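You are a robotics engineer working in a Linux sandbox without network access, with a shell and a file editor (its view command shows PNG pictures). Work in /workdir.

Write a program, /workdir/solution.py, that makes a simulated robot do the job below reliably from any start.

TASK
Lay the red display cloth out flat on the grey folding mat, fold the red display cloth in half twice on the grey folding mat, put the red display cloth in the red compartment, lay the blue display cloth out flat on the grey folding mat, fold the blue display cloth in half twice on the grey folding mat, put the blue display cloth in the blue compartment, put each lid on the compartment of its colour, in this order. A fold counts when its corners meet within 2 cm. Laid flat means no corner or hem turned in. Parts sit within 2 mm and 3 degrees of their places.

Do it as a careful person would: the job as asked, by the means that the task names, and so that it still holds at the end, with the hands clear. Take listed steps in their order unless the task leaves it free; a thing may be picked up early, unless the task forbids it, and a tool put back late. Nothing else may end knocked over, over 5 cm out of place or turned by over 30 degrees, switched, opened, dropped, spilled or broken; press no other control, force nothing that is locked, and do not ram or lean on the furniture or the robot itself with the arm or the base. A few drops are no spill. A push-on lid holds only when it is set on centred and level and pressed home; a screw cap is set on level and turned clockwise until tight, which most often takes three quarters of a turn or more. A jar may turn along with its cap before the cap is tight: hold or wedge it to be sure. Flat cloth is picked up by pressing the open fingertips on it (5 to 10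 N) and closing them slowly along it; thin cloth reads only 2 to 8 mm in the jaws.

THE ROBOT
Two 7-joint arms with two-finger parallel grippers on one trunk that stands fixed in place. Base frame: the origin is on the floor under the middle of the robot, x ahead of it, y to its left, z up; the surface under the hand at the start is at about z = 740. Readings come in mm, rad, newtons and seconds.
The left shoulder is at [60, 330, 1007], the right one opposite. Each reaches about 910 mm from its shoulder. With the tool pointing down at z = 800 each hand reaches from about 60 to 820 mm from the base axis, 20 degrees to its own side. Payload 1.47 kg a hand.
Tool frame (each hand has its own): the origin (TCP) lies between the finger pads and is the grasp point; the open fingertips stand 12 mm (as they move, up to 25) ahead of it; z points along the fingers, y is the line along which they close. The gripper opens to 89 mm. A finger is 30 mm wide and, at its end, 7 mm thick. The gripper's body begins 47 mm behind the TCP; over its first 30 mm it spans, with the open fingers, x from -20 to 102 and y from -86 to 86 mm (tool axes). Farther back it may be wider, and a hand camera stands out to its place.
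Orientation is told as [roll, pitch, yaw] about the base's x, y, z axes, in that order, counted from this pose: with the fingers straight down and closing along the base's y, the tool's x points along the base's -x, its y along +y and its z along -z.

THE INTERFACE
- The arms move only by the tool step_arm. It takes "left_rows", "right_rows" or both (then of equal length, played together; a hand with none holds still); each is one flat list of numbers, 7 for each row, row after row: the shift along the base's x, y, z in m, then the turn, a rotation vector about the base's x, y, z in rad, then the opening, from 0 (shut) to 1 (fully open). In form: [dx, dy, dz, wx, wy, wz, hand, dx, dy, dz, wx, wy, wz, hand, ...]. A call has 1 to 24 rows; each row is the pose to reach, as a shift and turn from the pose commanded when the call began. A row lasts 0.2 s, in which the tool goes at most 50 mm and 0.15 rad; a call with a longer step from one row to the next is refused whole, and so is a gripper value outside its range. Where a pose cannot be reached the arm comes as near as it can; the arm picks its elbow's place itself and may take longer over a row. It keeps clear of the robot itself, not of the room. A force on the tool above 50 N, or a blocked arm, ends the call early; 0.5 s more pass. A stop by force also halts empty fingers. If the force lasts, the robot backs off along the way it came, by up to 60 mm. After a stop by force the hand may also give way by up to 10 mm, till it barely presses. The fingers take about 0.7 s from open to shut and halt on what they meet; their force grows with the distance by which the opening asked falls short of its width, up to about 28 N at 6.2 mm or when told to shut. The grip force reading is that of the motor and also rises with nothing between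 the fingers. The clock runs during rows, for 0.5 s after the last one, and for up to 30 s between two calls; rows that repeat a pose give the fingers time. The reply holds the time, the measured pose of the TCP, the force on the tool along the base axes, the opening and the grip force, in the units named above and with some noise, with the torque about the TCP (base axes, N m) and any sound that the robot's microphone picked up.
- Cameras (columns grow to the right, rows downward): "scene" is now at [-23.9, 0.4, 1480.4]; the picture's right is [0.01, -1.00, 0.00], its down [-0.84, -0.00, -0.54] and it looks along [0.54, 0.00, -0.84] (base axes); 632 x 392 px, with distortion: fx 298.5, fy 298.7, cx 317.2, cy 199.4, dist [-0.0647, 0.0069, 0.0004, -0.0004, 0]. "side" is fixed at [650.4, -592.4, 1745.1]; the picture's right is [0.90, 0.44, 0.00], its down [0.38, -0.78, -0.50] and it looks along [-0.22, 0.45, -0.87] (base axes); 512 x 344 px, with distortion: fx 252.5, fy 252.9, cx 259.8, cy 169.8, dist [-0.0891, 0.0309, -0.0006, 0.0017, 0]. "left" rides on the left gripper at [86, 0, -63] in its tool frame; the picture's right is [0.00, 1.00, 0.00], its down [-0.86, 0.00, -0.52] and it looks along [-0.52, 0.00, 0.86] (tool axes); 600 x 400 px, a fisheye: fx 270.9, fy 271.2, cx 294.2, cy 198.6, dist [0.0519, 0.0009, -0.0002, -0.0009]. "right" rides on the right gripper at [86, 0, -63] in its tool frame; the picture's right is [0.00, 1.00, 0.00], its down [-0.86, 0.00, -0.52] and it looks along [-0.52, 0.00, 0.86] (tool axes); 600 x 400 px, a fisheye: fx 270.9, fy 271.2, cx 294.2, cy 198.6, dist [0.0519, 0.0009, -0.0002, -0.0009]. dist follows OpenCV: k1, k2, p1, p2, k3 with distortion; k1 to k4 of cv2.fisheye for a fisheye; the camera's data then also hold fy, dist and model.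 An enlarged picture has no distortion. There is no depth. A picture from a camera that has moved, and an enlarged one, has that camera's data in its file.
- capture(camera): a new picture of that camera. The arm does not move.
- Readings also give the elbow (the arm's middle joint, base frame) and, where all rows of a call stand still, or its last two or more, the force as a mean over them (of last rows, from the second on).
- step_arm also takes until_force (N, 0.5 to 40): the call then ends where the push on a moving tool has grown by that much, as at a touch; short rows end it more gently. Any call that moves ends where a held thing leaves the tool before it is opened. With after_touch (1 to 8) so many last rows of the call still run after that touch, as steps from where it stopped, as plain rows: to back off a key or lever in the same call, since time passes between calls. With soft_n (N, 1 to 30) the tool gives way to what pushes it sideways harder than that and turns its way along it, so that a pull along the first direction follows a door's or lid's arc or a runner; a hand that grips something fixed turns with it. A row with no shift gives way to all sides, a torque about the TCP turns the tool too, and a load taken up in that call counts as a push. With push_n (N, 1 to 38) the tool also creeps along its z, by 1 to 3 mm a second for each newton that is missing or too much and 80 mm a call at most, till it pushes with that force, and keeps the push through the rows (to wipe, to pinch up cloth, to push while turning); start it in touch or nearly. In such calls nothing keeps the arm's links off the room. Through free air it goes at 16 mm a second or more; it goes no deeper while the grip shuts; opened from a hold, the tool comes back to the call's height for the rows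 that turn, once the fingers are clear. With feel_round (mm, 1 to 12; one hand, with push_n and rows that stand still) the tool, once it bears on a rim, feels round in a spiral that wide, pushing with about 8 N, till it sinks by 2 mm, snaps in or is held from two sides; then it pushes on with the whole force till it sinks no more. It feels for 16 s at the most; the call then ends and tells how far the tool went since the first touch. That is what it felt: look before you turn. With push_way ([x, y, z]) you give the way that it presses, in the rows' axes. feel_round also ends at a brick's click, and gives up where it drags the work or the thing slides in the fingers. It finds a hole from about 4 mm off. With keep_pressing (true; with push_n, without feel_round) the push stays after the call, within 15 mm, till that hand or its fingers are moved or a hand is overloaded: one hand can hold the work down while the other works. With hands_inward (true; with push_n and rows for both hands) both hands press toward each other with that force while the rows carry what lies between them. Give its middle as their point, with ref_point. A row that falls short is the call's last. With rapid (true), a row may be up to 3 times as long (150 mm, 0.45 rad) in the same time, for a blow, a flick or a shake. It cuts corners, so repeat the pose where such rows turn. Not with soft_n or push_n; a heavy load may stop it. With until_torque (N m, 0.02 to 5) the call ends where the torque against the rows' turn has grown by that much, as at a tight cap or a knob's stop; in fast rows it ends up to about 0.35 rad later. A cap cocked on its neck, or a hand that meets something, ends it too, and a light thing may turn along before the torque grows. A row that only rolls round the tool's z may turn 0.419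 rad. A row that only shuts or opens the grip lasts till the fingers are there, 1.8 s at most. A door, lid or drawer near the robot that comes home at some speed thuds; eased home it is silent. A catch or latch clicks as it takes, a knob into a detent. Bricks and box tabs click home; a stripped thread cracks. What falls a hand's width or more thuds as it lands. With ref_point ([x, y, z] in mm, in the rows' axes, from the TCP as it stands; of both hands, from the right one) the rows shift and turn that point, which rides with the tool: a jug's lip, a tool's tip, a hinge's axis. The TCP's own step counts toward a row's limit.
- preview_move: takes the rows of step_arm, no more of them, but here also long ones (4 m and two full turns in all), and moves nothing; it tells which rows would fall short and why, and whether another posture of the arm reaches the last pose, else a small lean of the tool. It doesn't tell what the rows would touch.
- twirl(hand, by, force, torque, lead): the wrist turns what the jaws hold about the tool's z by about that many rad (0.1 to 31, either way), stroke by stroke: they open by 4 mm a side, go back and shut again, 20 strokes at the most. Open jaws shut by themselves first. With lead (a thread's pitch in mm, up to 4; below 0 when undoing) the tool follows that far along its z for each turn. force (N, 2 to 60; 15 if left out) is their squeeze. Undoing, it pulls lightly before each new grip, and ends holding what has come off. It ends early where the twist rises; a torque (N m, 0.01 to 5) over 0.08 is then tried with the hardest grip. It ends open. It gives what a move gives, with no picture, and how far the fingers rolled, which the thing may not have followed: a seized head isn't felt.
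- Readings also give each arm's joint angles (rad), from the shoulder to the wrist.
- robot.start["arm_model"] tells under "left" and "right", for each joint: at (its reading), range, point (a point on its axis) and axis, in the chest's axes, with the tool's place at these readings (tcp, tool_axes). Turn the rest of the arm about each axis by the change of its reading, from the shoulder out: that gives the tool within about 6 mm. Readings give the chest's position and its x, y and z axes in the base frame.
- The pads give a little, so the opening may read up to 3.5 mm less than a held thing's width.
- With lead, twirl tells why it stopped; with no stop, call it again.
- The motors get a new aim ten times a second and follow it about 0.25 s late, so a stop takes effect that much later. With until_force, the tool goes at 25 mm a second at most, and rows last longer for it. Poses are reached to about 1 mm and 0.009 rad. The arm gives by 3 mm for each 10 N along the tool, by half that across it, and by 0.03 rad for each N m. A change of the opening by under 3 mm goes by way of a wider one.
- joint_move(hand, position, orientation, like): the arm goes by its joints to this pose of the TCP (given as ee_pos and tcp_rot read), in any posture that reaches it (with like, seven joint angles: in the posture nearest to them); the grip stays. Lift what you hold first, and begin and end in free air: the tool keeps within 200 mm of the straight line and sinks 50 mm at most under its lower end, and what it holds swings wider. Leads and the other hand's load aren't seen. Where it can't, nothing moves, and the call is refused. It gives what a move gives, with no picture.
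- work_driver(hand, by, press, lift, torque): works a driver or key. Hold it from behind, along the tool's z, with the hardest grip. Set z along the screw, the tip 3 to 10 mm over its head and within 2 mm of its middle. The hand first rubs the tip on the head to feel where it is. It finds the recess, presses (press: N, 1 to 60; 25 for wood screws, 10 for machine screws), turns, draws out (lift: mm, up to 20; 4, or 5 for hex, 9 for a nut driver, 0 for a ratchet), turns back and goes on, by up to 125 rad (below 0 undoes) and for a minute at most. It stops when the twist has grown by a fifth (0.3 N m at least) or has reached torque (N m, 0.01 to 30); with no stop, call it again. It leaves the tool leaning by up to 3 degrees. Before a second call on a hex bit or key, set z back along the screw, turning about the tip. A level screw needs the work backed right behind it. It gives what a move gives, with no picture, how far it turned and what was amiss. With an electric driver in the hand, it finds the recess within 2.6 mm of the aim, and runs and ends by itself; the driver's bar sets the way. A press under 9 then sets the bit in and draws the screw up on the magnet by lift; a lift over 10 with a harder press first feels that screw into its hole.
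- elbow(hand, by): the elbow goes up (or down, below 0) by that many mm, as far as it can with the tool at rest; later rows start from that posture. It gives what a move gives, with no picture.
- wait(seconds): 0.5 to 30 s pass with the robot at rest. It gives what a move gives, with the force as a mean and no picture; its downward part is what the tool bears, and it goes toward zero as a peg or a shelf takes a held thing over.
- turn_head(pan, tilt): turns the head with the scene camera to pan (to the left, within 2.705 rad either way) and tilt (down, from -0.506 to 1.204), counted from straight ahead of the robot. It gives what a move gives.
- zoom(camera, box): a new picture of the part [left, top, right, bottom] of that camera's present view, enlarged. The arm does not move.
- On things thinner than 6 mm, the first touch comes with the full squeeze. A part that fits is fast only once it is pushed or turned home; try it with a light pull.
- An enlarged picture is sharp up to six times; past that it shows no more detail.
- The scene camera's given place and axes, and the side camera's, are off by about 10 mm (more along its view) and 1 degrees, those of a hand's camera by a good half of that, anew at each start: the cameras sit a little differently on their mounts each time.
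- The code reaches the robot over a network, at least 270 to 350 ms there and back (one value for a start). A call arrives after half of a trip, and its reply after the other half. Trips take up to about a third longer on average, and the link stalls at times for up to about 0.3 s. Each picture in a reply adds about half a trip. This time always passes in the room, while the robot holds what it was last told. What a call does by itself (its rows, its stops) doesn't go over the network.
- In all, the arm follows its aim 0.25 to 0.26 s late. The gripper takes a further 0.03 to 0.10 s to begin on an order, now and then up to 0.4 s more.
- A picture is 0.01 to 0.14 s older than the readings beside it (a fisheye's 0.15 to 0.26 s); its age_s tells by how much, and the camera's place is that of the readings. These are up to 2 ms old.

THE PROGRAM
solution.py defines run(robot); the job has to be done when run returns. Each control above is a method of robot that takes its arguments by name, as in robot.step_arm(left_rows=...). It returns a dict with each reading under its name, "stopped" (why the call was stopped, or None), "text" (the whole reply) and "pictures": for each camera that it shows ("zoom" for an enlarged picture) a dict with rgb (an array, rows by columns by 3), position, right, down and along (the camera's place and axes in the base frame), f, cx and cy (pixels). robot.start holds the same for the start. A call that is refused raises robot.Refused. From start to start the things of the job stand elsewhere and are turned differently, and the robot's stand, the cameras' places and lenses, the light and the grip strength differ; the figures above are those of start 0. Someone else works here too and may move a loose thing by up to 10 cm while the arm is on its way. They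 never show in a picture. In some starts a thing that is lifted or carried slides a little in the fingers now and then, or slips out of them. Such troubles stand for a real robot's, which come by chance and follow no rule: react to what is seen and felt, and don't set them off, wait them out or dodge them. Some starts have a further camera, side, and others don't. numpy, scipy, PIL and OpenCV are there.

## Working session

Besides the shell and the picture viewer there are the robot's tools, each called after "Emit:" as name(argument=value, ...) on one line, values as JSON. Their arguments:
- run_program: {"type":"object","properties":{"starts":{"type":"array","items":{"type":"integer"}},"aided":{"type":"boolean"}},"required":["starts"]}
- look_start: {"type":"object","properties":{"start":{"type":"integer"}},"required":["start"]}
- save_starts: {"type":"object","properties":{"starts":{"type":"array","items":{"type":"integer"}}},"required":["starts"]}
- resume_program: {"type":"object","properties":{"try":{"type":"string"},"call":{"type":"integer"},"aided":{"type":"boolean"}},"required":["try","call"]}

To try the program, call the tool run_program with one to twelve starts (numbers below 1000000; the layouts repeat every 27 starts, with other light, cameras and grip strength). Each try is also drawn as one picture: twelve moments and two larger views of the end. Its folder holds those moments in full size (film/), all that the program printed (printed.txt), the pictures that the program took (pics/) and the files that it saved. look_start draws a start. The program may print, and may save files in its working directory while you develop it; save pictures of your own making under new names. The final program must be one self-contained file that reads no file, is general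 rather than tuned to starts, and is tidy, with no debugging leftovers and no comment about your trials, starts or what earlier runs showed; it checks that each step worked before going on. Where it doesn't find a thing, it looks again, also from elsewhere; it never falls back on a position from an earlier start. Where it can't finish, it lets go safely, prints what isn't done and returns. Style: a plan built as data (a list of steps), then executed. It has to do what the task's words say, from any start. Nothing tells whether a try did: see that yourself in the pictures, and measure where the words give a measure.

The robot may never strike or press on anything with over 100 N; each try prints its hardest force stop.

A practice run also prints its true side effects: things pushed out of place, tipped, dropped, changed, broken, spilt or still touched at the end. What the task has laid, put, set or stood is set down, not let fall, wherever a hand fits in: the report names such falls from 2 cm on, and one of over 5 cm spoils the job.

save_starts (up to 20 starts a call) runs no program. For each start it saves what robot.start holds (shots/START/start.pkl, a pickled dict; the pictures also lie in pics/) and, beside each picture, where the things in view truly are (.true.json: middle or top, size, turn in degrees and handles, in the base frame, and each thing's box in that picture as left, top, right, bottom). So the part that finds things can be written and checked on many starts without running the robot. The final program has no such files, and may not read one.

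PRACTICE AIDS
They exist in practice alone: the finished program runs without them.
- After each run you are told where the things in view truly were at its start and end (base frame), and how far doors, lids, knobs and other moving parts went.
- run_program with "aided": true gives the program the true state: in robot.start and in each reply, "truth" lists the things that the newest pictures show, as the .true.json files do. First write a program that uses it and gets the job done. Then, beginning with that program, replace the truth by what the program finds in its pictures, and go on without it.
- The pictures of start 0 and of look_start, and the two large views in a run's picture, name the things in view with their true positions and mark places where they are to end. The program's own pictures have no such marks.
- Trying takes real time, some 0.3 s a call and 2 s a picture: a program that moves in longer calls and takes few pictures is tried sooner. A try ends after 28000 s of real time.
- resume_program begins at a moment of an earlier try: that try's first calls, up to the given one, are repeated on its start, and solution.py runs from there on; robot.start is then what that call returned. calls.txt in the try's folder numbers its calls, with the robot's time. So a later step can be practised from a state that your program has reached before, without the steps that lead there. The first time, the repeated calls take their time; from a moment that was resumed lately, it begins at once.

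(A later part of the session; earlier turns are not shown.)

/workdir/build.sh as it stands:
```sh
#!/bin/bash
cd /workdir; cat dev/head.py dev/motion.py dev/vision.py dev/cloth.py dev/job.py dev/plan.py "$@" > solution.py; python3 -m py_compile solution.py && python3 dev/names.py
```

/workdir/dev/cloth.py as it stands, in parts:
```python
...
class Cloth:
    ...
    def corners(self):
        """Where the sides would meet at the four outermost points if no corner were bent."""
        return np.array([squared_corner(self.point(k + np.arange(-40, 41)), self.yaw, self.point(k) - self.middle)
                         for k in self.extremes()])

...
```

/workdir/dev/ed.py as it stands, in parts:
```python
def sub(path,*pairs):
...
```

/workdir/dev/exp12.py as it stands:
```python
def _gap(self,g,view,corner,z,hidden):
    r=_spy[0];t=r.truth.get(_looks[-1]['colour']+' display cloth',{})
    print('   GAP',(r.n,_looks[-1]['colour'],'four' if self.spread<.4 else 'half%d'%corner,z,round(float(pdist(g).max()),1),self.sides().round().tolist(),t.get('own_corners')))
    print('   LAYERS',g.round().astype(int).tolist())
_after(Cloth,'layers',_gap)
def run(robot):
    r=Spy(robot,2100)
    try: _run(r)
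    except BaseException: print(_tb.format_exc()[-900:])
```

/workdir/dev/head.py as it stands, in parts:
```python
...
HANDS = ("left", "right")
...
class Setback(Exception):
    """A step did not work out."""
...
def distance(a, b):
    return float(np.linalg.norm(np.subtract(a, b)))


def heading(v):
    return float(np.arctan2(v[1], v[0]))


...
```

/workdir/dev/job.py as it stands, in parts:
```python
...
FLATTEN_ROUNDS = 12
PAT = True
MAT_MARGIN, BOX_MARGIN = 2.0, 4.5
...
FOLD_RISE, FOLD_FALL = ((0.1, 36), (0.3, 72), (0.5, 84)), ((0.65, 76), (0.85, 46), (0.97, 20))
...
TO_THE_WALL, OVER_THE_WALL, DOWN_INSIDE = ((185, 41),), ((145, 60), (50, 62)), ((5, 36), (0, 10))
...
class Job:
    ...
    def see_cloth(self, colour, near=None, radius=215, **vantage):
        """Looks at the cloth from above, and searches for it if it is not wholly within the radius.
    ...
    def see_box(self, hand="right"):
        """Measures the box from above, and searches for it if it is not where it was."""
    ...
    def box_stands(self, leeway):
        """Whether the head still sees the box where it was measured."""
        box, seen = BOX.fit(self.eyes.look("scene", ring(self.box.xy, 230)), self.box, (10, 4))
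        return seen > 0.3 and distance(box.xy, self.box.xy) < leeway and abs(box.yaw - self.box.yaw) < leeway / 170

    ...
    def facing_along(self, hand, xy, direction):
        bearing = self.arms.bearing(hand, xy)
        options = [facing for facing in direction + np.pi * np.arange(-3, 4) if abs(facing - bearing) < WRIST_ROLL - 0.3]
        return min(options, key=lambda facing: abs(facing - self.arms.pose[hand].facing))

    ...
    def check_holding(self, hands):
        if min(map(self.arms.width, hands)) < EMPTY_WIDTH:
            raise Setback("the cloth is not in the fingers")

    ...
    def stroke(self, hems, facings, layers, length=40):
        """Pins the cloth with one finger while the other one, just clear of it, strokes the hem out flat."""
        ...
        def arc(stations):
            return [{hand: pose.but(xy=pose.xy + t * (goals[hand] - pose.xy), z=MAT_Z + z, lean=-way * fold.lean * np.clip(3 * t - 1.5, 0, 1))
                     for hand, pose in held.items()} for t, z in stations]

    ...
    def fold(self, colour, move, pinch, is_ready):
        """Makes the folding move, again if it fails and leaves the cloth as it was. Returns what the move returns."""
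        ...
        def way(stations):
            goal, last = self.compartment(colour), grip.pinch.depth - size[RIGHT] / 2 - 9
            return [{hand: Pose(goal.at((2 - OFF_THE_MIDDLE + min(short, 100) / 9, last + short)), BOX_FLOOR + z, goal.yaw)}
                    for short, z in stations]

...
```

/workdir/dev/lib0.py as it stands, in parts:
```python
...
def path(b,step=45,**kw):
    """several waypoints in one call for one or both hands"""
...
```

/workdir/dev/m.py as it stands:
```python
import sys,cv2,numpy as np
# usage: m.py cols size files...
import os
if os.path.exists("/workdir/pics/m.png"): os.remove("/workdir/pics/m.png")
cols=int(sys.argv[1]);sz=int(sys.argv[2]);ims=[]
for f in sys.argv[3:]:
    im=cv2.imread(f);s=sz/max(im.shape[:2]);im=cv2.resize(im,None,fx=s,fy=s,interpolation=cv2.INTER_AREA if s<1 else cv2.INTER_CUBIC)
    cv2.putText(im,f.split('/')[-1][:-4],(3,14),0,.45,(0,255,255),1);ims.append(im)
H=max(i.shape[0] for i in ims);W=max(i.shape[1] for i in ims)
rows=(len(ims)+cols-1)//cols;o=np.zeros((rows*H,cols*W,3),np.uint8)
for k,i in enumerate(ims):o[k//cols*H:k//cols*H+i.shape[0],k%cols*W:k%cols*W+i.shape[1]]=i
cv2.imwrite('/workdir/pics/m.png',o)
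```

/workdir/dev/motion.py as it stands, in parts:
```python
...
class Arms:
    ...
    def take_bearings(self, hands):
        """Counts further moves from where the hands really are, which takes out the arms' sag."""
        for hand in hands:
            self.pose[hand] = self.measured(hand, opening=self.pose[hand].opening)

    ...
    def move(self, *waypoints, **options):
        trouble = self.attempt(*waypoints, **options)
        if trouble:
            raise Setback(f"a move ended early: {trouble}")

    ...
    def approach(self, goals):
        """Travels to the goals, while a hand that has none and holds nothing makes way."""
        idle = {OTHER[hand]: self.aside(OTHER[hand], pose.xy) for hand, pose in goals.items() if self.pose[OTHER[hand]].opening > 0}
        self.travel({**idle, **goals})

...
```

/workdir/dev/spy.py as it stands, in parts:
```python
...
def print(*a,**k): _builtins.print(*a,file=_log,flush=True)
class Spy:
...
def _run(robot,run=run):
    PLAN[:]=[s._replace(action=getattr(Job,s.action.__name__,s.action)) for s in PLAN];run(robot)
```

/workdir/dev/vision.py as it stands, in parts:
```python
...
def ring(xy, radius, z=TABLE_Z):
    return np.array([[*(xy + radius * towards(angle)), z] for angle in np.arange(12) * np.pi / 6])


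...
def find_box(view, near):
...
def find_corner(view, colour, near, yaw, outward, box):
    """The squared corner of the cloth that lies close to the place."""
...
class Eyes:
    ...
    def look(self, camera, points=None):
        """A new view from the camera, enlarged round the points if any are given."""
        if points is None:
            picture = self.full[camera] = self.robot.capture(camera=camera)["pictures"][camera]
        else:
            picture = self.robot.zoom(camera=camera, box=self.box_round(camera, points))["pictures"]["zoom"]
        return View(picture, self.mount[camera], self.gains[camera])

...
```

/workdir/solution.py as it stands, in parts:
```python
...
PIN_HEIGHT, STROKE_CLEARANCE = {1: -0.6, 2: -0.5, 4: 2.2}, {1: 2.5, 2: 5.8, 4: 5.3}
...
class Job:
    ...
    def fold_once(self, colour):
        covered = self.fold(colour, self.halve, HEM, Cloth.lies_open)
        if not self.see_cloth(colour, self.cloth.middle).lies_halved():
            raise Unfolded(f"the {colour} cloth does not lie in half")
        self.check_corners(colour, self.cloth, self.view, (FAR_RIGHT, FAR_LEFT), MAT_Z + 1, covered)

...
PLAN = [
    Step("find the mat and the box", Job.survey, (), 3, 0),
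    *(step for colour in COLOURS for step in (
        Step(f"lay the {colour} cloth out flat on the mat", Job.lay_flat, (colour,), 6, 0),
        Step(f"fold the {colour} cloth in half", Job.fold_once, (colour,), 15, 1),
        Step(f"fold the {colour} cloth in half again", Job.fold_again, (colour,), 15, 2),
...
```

```bash
cd /workdir; awk '/^#/{n=$1} /CLOTH/{print n,$0} /stroke<smooth.* n24/{print "   stroke"}' runs/063_start70/log.txt | sed -n '18,60p' | cut -c1-170; echo; awk '/^#/{n=$1} /CLOTH/{print n,$0}' runs/063_start62/log.txt | sed -n '18,30p' | cut -c1-170; cat dev/pv2.py
```

```text
#181    CLOTH blue spread 0.38 sides [  2. 361.  58. 354.] cut [ 9.  8. 19. 21.] TRUE 0.38 765.0 [[457, -207, 747], [524, 14, 746], [459, 146, 745], [556, -18, 743]]
#189    CLOTH blue spread 0.67 sides [129. 255. 216. 289.] cut [18.  4. 21.  4.] TRUE 0.64 764.0 [[400, 148, 746], [549, 28, 743], [510, -182, 754], [515, -51, 744]]
#200    CLOTH blue spread 0.46 sides [  0. 372.   0. 372.] cut [17. 16.  7.  7.] TRUE 0.45 770.0 [[435, 182, 762], [573, -2, 743], [429, -176, 770], [567, -11, 743]]
#213    CLOTH blue spread 0.45 sides [211. 319. 136. 186.] cut [32.  3.  3. 37.] TRUE 0.44 776.0 [[435, 66, 757], [420, -175, 757], [649, -154, 743], [457, -171, 776]]
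#222    CLOTH blue spread 0.80 sides [246. 211. 234. 227.] cut [ 4.  4. 23.  8.] TRUE 0.76 765.0 [[665, -165, 745], [420, -170, 743], [429, 42, 745], [565, -9, 743]]
#232    CLOTH blue spread 0.87 sides [249. 257. 220. 226.] cut [3. 3. 6. 4.] TRUE 0.83 761.0 [[658, -180, 744], [420, -167, 743], [454, 51, 745], [637, 71, 745]]
#242    CLOTH blue spread 0.97 sides [244. 244. 243. 259.] cut [1. 4. 6. 2.] TRUE 0.93 756.0 [[432, -187, 754], [663, -167, 756], [672, 65, 743], [435, 66, 754]]
   stroke
#246    CLOTH blue spread 0.98 sides [249. 243. 249. 258.] cut [1. 4. 6. 1.] TRUE 0.93 756.0 [[424, -188, 755], [663, -167, 756], [672, 65, 743], [425, 66, 754]]
#256    CLOTH blue spread 0.95 sides [247. 261. 253. 238.] cut [2. 5. 3. 9.] TRUE 0.91 758.0 [[665, -197, 743], [424, -158, 743], [433, 55, 758], [676, 58, 743]]
#266    CLOTH blue spread 0.97 sides [244. 245. 247. 257.] cut [1. 1. 9. 2.] TRUE 0.92 756.0 [[433, -186, 754], [667, -158, 756], [668, 67, 743], [432, 66, 754]]
   stroke
#270    CLOTH blue spread 0.97 sides [244. 246. 247. 257.] cut [1. 2. 5. 2.] TRUE 0.92 756.0 [[433, -186, 754], [667, -158, 756], [672, 72, 743], [432, 66, 754]]
#279    CLOTH blue spread 0.96 sides [246. 260. 253. 239.] cut [3. 4. 3. 3.] TRUE 0.92 756.0 [[656, -213, 743], [419, -163, 743], [430, 55, 755], [681, 39, 743]]
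   stroke
#284    CLOTH blue spread 0.96 sides [247. 261. 253. 239.] cut [2. 4. 3. 2.] TRUE 0.92 756.0 [[656, -213, 743], [417, -164, 743], [431, 57, 752], [681, 39, 743]]
#294    CLOTH blue spread 0.97 sides [244. 245. 245. 260.] cut [1. 2. 4. 1.] TRUE 0.93 756.0 [[432, -187, 754], [666, -158, 753], [668, 71, 743], [431, 68, 754]]
   stroke
#299    CLOTH blue spread 0.99 sides [250. 245. 251. 259.] cut [1. 1. 5. 1.] TRUE 0.93 756.0 [[423, -186, 754], [666, -158, 753], [668, 71, 743], [422, 68, 755]]
#308    CLOTH blue spread 0.97 sides [248. 261. 253. 243.] cut [3. 5. 3. 7.] TRUE 0.93 757.0 [[663, -204, 743], [421, -165, 743], [434, 54, 757], [678, 50, 743]]
   stroke
#312    CLOTH blue spread 0.97 sides [248. 262. 255. 243.] cut [3. 5. 3. 2.] TRUE 0.93 757.0 [[663, -204, 743], [421, -165, 743], [428, 59, 754], [678, 50, 743]]
#322    CLOTH blue spread 0.97 sides [245. 246. 246. 261.] cut [2. 2. 4. 2.] TRUE 0.92 756.0 [[435, -188, 755], [668, -156, 752], [670, 74, 743], [431, 67, 754]]
   stroke
#326    CLOTH blue spread 0.99 sides [253. 246. 252. 260.] cut [1. 2. 3. 1.] TRUE 0.93 756.0 [[420, -187, 754], [666, -157, 752], [669, 73, 743], [422, 68, 755]]
#340    CLOTH blue spread 0.50 sides [132. 245. 130. 264.] cut [8. 4. 4. 3.] TRUE 0.49 763.0 [[661, -162, 748], [649, -154, 746], [656, 75, 743], [655, 73, 749]]
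#343    CLOTH blue spread 0.51 sides [133. 246. 130. 264.] cut [7. 4. 4. 3.] TRUE 0.49 763.0 [[661, -162, 748], [649, -154, 746], [656, 75, 743], [655, 73, 749]]
#352    CLOTH blue spread 0.49 sides [126. 260. 130. 245.] cut [ 4. 10.  4.  2.] TRUE 0.47 767.0 [[407, -179, 765], [424, -171, 761], [408, 50, 767], [390, 52, 755]]
#361    CLOTH blue spread 0.57 sides [130. 257. 157. 255.] cut [8. 6. 3. 2.] TRUE 0.54 771.0 [[530, -210, 743], [499, -174, 745], [522, 52, 743], [580, 40, 743]]
#371    CLOTH blue spread 0.96 sides [242. 244. 243. 256.] cut [1. 2. 6. 2.] TRUE 0.92 758.0 [[431, -185, 758], [667, -158, 748], [663, 69, 743], [431, 65, 755]]
   stroke
#375    CLOTH blue spread 0.97 sides [242. 243. 244. 257.] cut [1. 2. 4. 1.] TRUE 0.92 758.0 [[431, -185, 758], [667, -158, 748], [666, 70, 743], [432, 65, 755]]
#384    CLOTH blue spread 0.93 sides [238. 239. 241. 259.] cut [2. 3. 4. 2.] TRUE 0.88 757.0 [[461, -196, 757], [688, -152, 751], [684, 71, 743], [454, 57, 755]]
#394    CLOTH blue spread 0.97 sides [247. 262. 250. 239.] cut [2. 3. 4. 2.] TRUE 0.93 756.0 [[647, -217, 743], [406, -165, 743], [421, 56, 752], [669, 37, 743]]
   stroke
#398    CLOTH blue spread 0.97 sides [249. 262. 252. 238.] cut [2. 3. 3. 2.] TRUE 0.93 755.0 [[647, -216, 743], [404, -166, 743], [416, 56, 749], [667, 38, 743]]
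#408    CLOTH blue spread 0.96 sides [245. 244. 246. 258.] cut [2. 3. 3. 2.] TRUE 0.92 756.0 [[435, -187, 755], [671, -161, 750], [671, 70, 743], [433, 66, 754]]
   stroke
#413    CLOTH blue spread 0.98 sides [251. 244. 253. 257.] cut [1. 2. 3. 1.] TRUE 0.93 756.0 [[426, -187, 755], [671, -161, 750], [671, 70, 743], [422, 65, 755]]
#422    CLOTH blue spread 0.98 sides [249. 263. 251. 241.] cut [4. 3. 3. 6.] TRUE 0.93 757.0 [[673, -188, 743], [424, -167, 743], [421, 53, 757], [662, 67, 743]]
   stroke
#426    CLOTH blue spread 0.98 sides [251. 263. 254. 240.] cut [3. 4. 3. 2.] TRUE 0.93 756.0 [[673, -188, 743], [423, -167, 743], [413, 55, 753], [662, 67, 743]]
#436    CLOTH blue spread 0.96 sides [245. 244. 247. 258.] cut [2. 2. 4. 1.] TRUE 0.93 756.0 [[434, -188, 755], [670, -159, 751], [669, 71, 743], [431, 66, 754]]

#193    CLOTH blue spread 1.01 sides [255. 255. 259. 253.] cut [5. 1. 3. 3.] TRUE 0.97 756.0 [[375, 113, 756], [630, 105, 743], [625, -147, 746], [375, -126, 751]]
#207    CLOTH blue spread 0.51 sides [128. 252. 131. 262.] cut [4. 4. 6. 3.] TRUE 0.5 758.0 [[616, 105, 743], [601, 112, 743], [606, -137, 743], [604, -134, 745]]
#210    CLOTH blue spread 0.51 sides [128. 251. 131. 262.] cut [4. 4. 6. 2.] TRUE 0.5 758.0 [[616, 105, 743], [601, 112, 743], [606, -137, 743], [604, -134, 745]]
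#219    CLOTH blue spread 0.94 sides [231. 257. 232. 258.] cut [2. 2. 2. 2.] TRUE 0.91 754.0 [[398, 117, 748], [602, 108, 743], [595, -147, 745], [390, -133, 747]]
#228    CLOTH blue spread 0.93 sides [223. 261. 229. 258.] cut [ 3.  3.  3. 18.] TRUE 0.9 768.0 [[575, 124, 747], [390, 105, 768], [379, -130, 755], [571, -129, 744]]
#240    CLOTH blue spread 0.91 sides [227. 259. 219. 259.] cut [4. 2. 5. 2.] TRUE 0.88 754.0 [[405, 116, 746], [587, 113, 743], [586, -140, 743], [388, -135, 745]]
#249    CLOTH blue spread 0.92 sides [222. 261. 229. 257.] cut [ 1.  6.  2. 15.] TRUE 0.87 760.0 [[571, 124, 747], [391, 111, 760], [376, -129, 756], [565, -129, 744]]
#259    CLOTH blue spread 0.91 sides [228. 260. 220. 259.] cut [2. 3. 8. 3.] TRUE 0.87 755.0 [[405, 119, 745], [583, 110, 743], [580, -143, 743], [379, -135, 745]]
#269    CLOTH blue spread 0.93 sides [223. 263. 228. 258.] cut [ 0.  3.  2. 12.] TRUE 0.88 759.0 [[562, 133, 747], [380, 113, 759], [377, -132, 756], [569, -123, 745]]
#278    CLOTH blue spread 0.92 sides [228. 261. 219. 257.] cut [3. 3. 8. 2.] TRUE 0.87 755.0 [[400, 116, 746], [578, 121, 743], [592, -133, 743], [391, -131, 747]]
#287    CLOTH blue spread 0.92 sides [221. 263. 223. 257.] cut [1. 5. 2. 7.] TRUE 0.86 757.0 [[563, 130, 750], [379, 119, 753], [378, -132, 756], [566, -123, 745]]
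#298    CLOTH blue spread 0.91 sides [257. 227. 259. 217.] cut [8. 2. 4. 2.] TRUE 0.87 761.0 [[336, -102, 751], [362, 76, 743], [613, 25, 743], [568, -167, 749]]
#307    CLOTH blue spread 0.91 sides [261. 222. 260. 229.] cut [3. 2. 3. 1.] TRUE 0.86 761.0 [[608, -114, 751], [632, 78, 755], [377, 109, 749], [358, -92, 745]]
exec(open('/workdir/dev/hp.py').read().split('if __name__')[0])
R=pickle.load(open('/workdir/dev/f7.pkl','rb'));ims=[]
for e in R:
    tag=e['d'][6:].replace('start','')+':%d'%e['n']
    if tag not in sys.argv[1:]: continue
    for n,t in((e['sn'],e['s']),(e['n'],e['c'])):
        o,v=load(e['d'],n);m=e['s'][0,:2]-50
        im=TopView(v,m,85,746,.64).colours.rgb.clip(0,255).astype(np.uint8)[:,:,::-1].transpose(1,0,2)[::-1,::-1].copy()
        if n==e['sn']: im=cv2.resize(cv2.imread(e['d']+'/p%03d.png'%n),im.shape[:2])
        im=cv2.convertScaleAbs(im,alpha=1.3);cv2.putText(im,tag,(5,20),0,.5,(0,0,0),2)
        if n==e['n']:
            for k,p in enumerate(t): q=(m-p[:2])/.64+len(im)/2;cv2.putText(im,str(k+1),(int(q[1])-3,int(q[0])+3),0,.3,(0,255,255),1)
        ims.append(im)
while len(ims)%6: ims.append(ims[0]*0)
cv2.imwrite('/workdir/pics/m.png',np.vstack([np.hstack(ims[i:i+6]) for i in range(0,len(ims),6)]))
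```

```bash
cd /workdir; python3 dev/m.py 3 400 runs/063_start70/p{299,312,326}.png runs/063_start62/p{240,249,259}.png
```

```text
(no output)
```

View /workdir/pics/m.png

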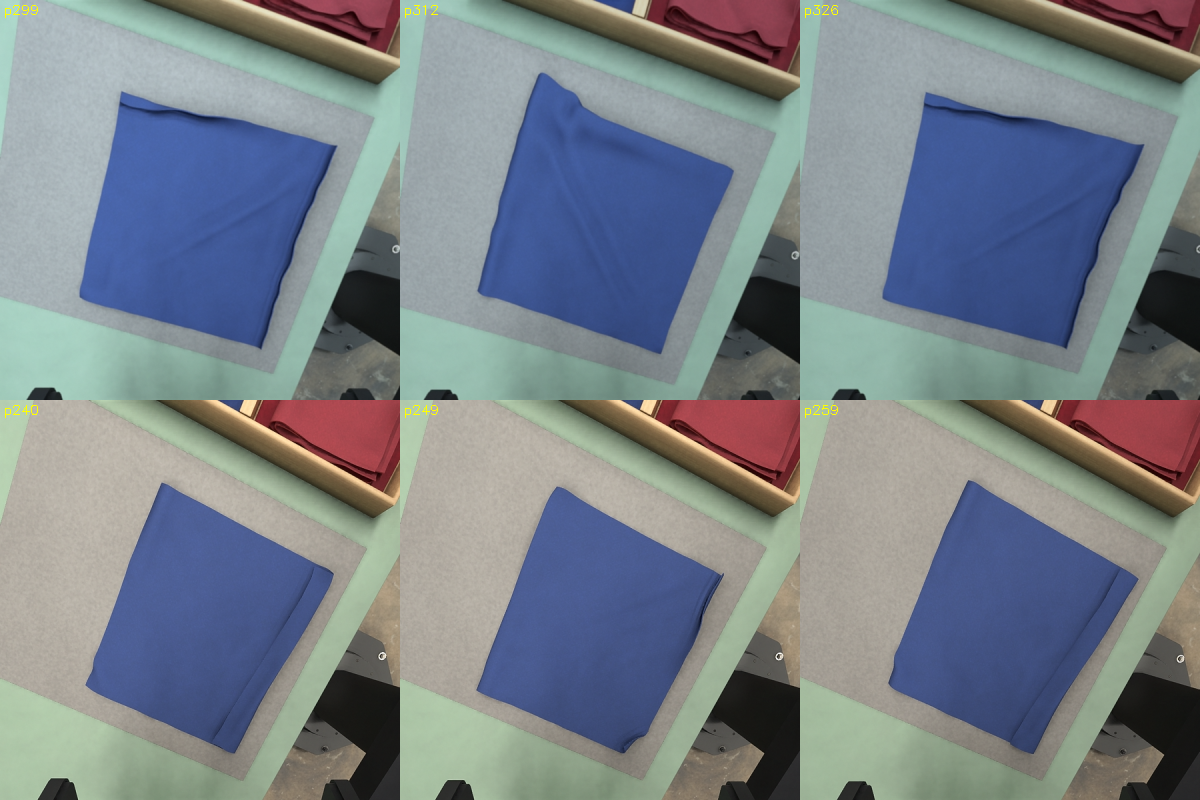

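```bash
cd /workdir/dev; cp job.py job_063.py; cp cloth.py cloth_063.py; cat > /tmp/e.py <<'E'
import sys; sys.path.insert(0,'/workdir/dev')
from ed import sub
sub('job',
'FLATTEN_ROUNDS = 12\nPAT = True\nMAT_MARGIN, BOX_MARGIN = 2.0, 4.5','FLATTEN_ROUNDS = 16\nMAT_MARGIN, BOX_MARGIN = 2.5, 4.5',
'{1: -0.6, 2: -0.5, 4: 2.2}','{1: -0.6, 2: -0.5, 4: 0.7}',
('# A fold goes through','FROM_OPEN_CORNER, OFF'),
'''# A fold goes through legs of stations, each a share of the way and a height, with a look at its aim between the legs.
# It ends with the hand leaning ahead by lean and the fingertips at height over the mat. lead, ahead and to the left,
# makes up for what the hem falls short when it is let go.
Fold = namedtuple("Fold", "layers legs lean height lead")
RISE, FALL, LANDING = ((0.1, 36), (0.3, 72), (0.5, 84)), ((0.65, 76), (0.85, 46)), ((0.97, 20),)
FIRST_FOLD = Fold(2, (RISE, FALL, LANDING), 0.0, 10.4, {"left": (3, 4.5), "right": (-1, 5)})
SECOND_FOLD = Fold(4, (RISE, FALL), 0.85, 36, dict.fromkeys(HANDS, (5, -7)))
''',
'''    def clear_view(self, xy):''','''    def follow_box(self):
        """Finds the box anew if the head sees it elsewhere than before. Returns whether it did."""
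        if self.box_stands(11):
            return False
        box, seen = find_box(self.eyes.look("scene", ring(self.box.xy, 330)), self.box.xy)
        self.box = box if seen > 0.4 else self.box
        return seen > 0.4

    def clear_view(self, xy):''',
('''        if not self.box_stands(11):
            box, seen = find_box''','''        self.check_holding([hand])
        arms.move(*way(OVER'''),'''        if self.follow_box():
            arms.move(*way(TO_THE_WALL), speed=100)
''',
'''        arms.approach(above)
        arms.take_bearings(poses)
''','''        arms.approach(above)
        arms.take_bearings(poses)
        if max(map(arms.push, poses)) > 8:
            raise Setback("something hard is under the fingers")
''',
'''        for shift in (3, 6, -3):
            propped =''','''        for shift in (3, 6, -3):
            if stopped and "limit" in stopped:
                raise Setback("something hard is under the fingers")
            propped =''',
'''        let_go, spreads, misses, slips = [], [], 0, 0
        for done in range(FLATTEN_ROUNDS):
            cloth = self.see_cloth(colour, near)
''','''        let_go, spreads, misses, slips = [], [], 0, 0
        for done in range(FLATTEN_ROUNDS):
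            cloth = self.see_cloth(colour, near)
            if misses and not self.box_stands(11):
                self.see_box()
''',
'''(1.7, 2.5), (7, 0))''','''(1.6, 2.9), (8, -3.5))''',
('''        arms.move(*arc(FOLD_RISE), speed=150)''','''        arms.take_bearings(poses)
        arms.move(*arc([(0.5'''),
'''        for leg in fold.legs[:-1]:
            arms.move(*arc(leg), speed=150)
            self.check_holding(poses)
            covered = {hand: find_corner(self.eyes.look(hand), colour, aim - 15 * way, self.cloth.yaw, aim - self.cloth.middle, self.box)
                       for hand, (_, aim) in corners.items()}
            goals = {hand: corner + beside[hand] for hand, corner in covered.items()}
        radius = np.mean([distance(goals[hand], pose.xy) for hand, pose in held.items()]) / 2
        arms.move(*arc(fold.legs[-1]), speed=150)
''',
('''        facing = self.facing_along(hand, corner.xy, heading(corner.inward) + np.pi / 2)
        if PAT''','''        return covered

    # Putting'''),'''        self.stroke({hand: corner}, {hand: self.facing_along(hand, corner.xy, heading(corner.inward) + np.pi / 2)}, 4, 56)
''')
sub('motion','''    def tool_frame(self''','''    def push(self, hand):
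        return self.reading[hand + "_ft_force"][2]

    def tool_frame(self''')
sub('cloth','''        no_gain = bool(spreads)''','''        if len(spreads) > 6:
            return []
        no_gain = bool(spreads)''')
E
python3 /tmp/e.py; cat ed.py; diff job.py job_063.py | head -120; grep -h -A0 "pinch<" ../runs/063_*/log.txt | awk '{print}' | python3 -c "
import sys,re,numpy as np
F=[]
for l in sys.stdin:
    for z,f,w in re.findall(r'\[[-\d.]+,[-\d.]+,([\d.]+)\] F\[[-\d]+,[-\d]+,([-\d]+)\] w([\d.]+)',l):
        if float(w)>28 and float(z)>780: F.append(int(f))
print(np.unique(F,return_counts=True))"
```

```text
def sub(path,*pairs):
    path='/workdir/dev/'+path+'.py';s=open(path).read()
    for a,b in zip(pairs[::2],pairs[1::2]):
        if isinstance(a,tuple):
            assert s.count(a[0])==1,(s.count(a[0]),a[0]);i=s.index(a[0]);j=s.index(a[1],i+1) if a[1] else len(s);s=s[:i]+b+s[j:]
        else:
            assert s.count(a)==1,(s.count(a),a);s=s.replace(a,b)
    open(path,'w').write(s)
7,8c7,9
< FLATTEN_ROUNDS = 16
< MAT_MARGIN, BOX_MARGIN = 2.5, 4.5
---
> FLATTEN_ROUNDS = 12
> PAT = True
> MAT_MARGIN, BOX_MARGIN = 2.0, 4.5
10,17c11,17
< PIN_HEIGHT, STROKE_CLEARANCE = {1: -0.6, 2: -0.5, 4: 0.7}, {1: 2.5, 2: 5.8, 4: 5.3}
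< # A fold goes through legs of stations, each a share of the way and a height, with a look at its aim between the legs.
< # It ends with the hand leaning ahead by lean and the fingertips at height over the mat. lead, ahead and to the left,
< # makes up for what the hem falls short when it is let go.
< Fold = namedtuple("Fold", "layers legs lean height lead")
< RISE, FALL, LANDING = ((0.1, 36), (0.3, 72), (0.5, 84)), ((0.65, 76), (0.85, 46)), ((0.97, 20),)
< FIRST_FOLD = Fold(2, (RISE, FALL, LANDING), 0.0, 10.4, {"left": (3, 4.5), "right": (-1, 5)})
< SECOND_FOLD = Fold(4, (RISE, FALL), 0.85, 36, dict.fromkeys(HANDS, (5, -7)))
---
> PIN_HEIGHT, STROKE_CLEARANCE = {1: -0.6, 2: -0.5, 4: 2.2}, {1: 2.5, 2: 5.8, 4: 5.3}
> # A fold goes through stations, each a share of the way and a height. It ends with the hand leaning ahead by lean and the
> # fingertips at height over the mat. lead, ahead and to the left, makes up for what the hem falls short when it is let go.
> FOLD_RISE, FOLD_FALL = ((0.1, 36), (0.3, 72), (0.5, 84)), ((0.65, 76), (0.85, 46), (0.97, 20))
> Fold = namedtuple("Fold", "layers lean height lead")
> FIRST_FOLD = Fold(2, 0.0, 10.4, {"left": (5, 0), "right": (0, 0)})
> SECOND_FOLD = Fold(4, 0.85, 36, dict.fromkeys(HANDS, (2, -10)))
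140,147d139
<     def follow_box(self):
<         """Finds the box anew if the head sees it elsewhere than before. Returns whether it did."""
<         if self.box_stands(11):
<             return False
<         box, seen = find_box(self.eyes.look("scene", ring(self.box.xy, 330)), self.box.xy)
<         self.box = box if seen > 0.4 else self.box
<         return seen > 0.4
< 
229,230d220
<         if max(map(arms.push, poses)) > 8:
<             raise Setback("something hard is under the fingers")
235,236d224
<             if stopped and "limit" in stopped:
<                 raise Setback("something hard is under the fingers")
334,335d321
<             if misses and not self.box_stands(11):
<                 self.see_box()
492c478
<         slipped = {hand: np.interp(arms.width(hand), (1.6, 2.9), (8, -3.5)) for hand in poses}
---
>         slipped = {hand: np.interp(arms.width(hand), (1.7, 2.5), (7, 0)) for hand in poses}
501,506c487,491
<         for leg in fold.legs[:-1]:
<             arms.move(*arc(leg), speed=150)
<             self.check_holding(poses)
<             covered = {hand: find_corner(self.eyes.look(hand), colour, aim - 15 * way, self.cloth.yaw, aim - self.cloth.middle, self.box)
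<                        for hand, (_, aim) in corners.items()}
<             goals = {hand: corner + beside[hand] for hand, corner in covered.items()}
---
>         arms.move(*arc(FOLD_RISE), speed=150)
>         self.check_holding(poses)
>         covered = {hand: find_corner(self.eyes.look(hand), colour, aim - 15 * way, self.cloth.yaw, aim - self.cloth.middle, self.box)
>                    for hand, (_, aim) in corners.items()}
>         goals = {hand: corner + beside[hand] for hand, corner in covered.items()}
508c493
<         arms.move(*arc(fold.legs[-1]), speed=150)
---
>         arms.move(*arc([(t, z) for t, z in FOLD_FALL if z > fold.height + 5]), speed=150)
567c552,559
<         self.stroke({hand: corner}, {hand: self.facing_along(hand, corner.xy, heading(corner.inward) + np.pi / 2)}, 4, 56)
---
>         facing = self.facing_along(hand, corner.xy, heading(corner.inward) + np.pi / 2)
>         if PAT:
>             down = Pose(corner.xy + 15 * corner.inward, MAT_Z + PIN_HEIGHT[4], facing, opening=9)
>             self.arms.move(({hand: down.shifted(z=34)}, 3))
>             self.arms.take_bearings([hand])
>             self.arms.move(({hand: down}, 4), ({hand: down}, 8), ({hand: down.shifted(z=34)}, 4))
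>         else:
>             self.stroke({hand: corner}, {hand: facing}, 4, 56)
597,598c589,593
<         if self.follow_box():
<             arms.move(*way(TO_THE_WALL), speed=100)
---
>         if not self.box_stands(11):
>             box, seen = find_box(self.eyes.look("scene", ring(self.box.xy, 330)), self.box.xy)
>             if seen > 0.4:
>                 self.box = box
>                 arms.move(*way(TO_THE_WALL), speed=100)
(array([-2, -1,  0,  1,  2,  3,  5,  6,  9, 18, 30]), array([  4, 162, 765, 162,   1,   1,   1,   1,   1,   1,   1]))
```

```bash
cd /workdir; cat > dev/exp14.py <<'E'
def run(robot):
    r=Spy(robot,2150);k=[r.id]
    def once(j,c):
        k[0]+=1;v=k[0]%2;PIN_HEIGHT.update({4:.7-1.2*v});STROKE_CLEARANCE[2]=5.8+2.2*v;FIRST_FOLD.lead['right']=(-1,5+4*v);print('   VARIANT near','AB'[v]);j.fold_once(c)
    PLAN[:]=[s._replace(action={'fold_once':once}.get(s.action.__name__,s.action)) for s in PLAN]
    try: _run(r)
    except BaseException: print(_tb.format_exc()[-900:])
E
./build.sh; timeout 500 python3 dev/mock.py | tail -5; ./build.sh dev/spy.py dev/exp12.py dev/exp14.py; python3 -m py_compile solution.py
```

```text
unused ['__init__']
0.0s [469. -36.](640, 86) ok 1214
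0.0s [719. -86.](640, 36) ok 1314
0.0s [ 669. -169.](590, -64) ok 1368
0.0s [ 600. -219.](440, -114) ok 1358
0.0s [ 619. -119.](540, -14) ok 1359
```

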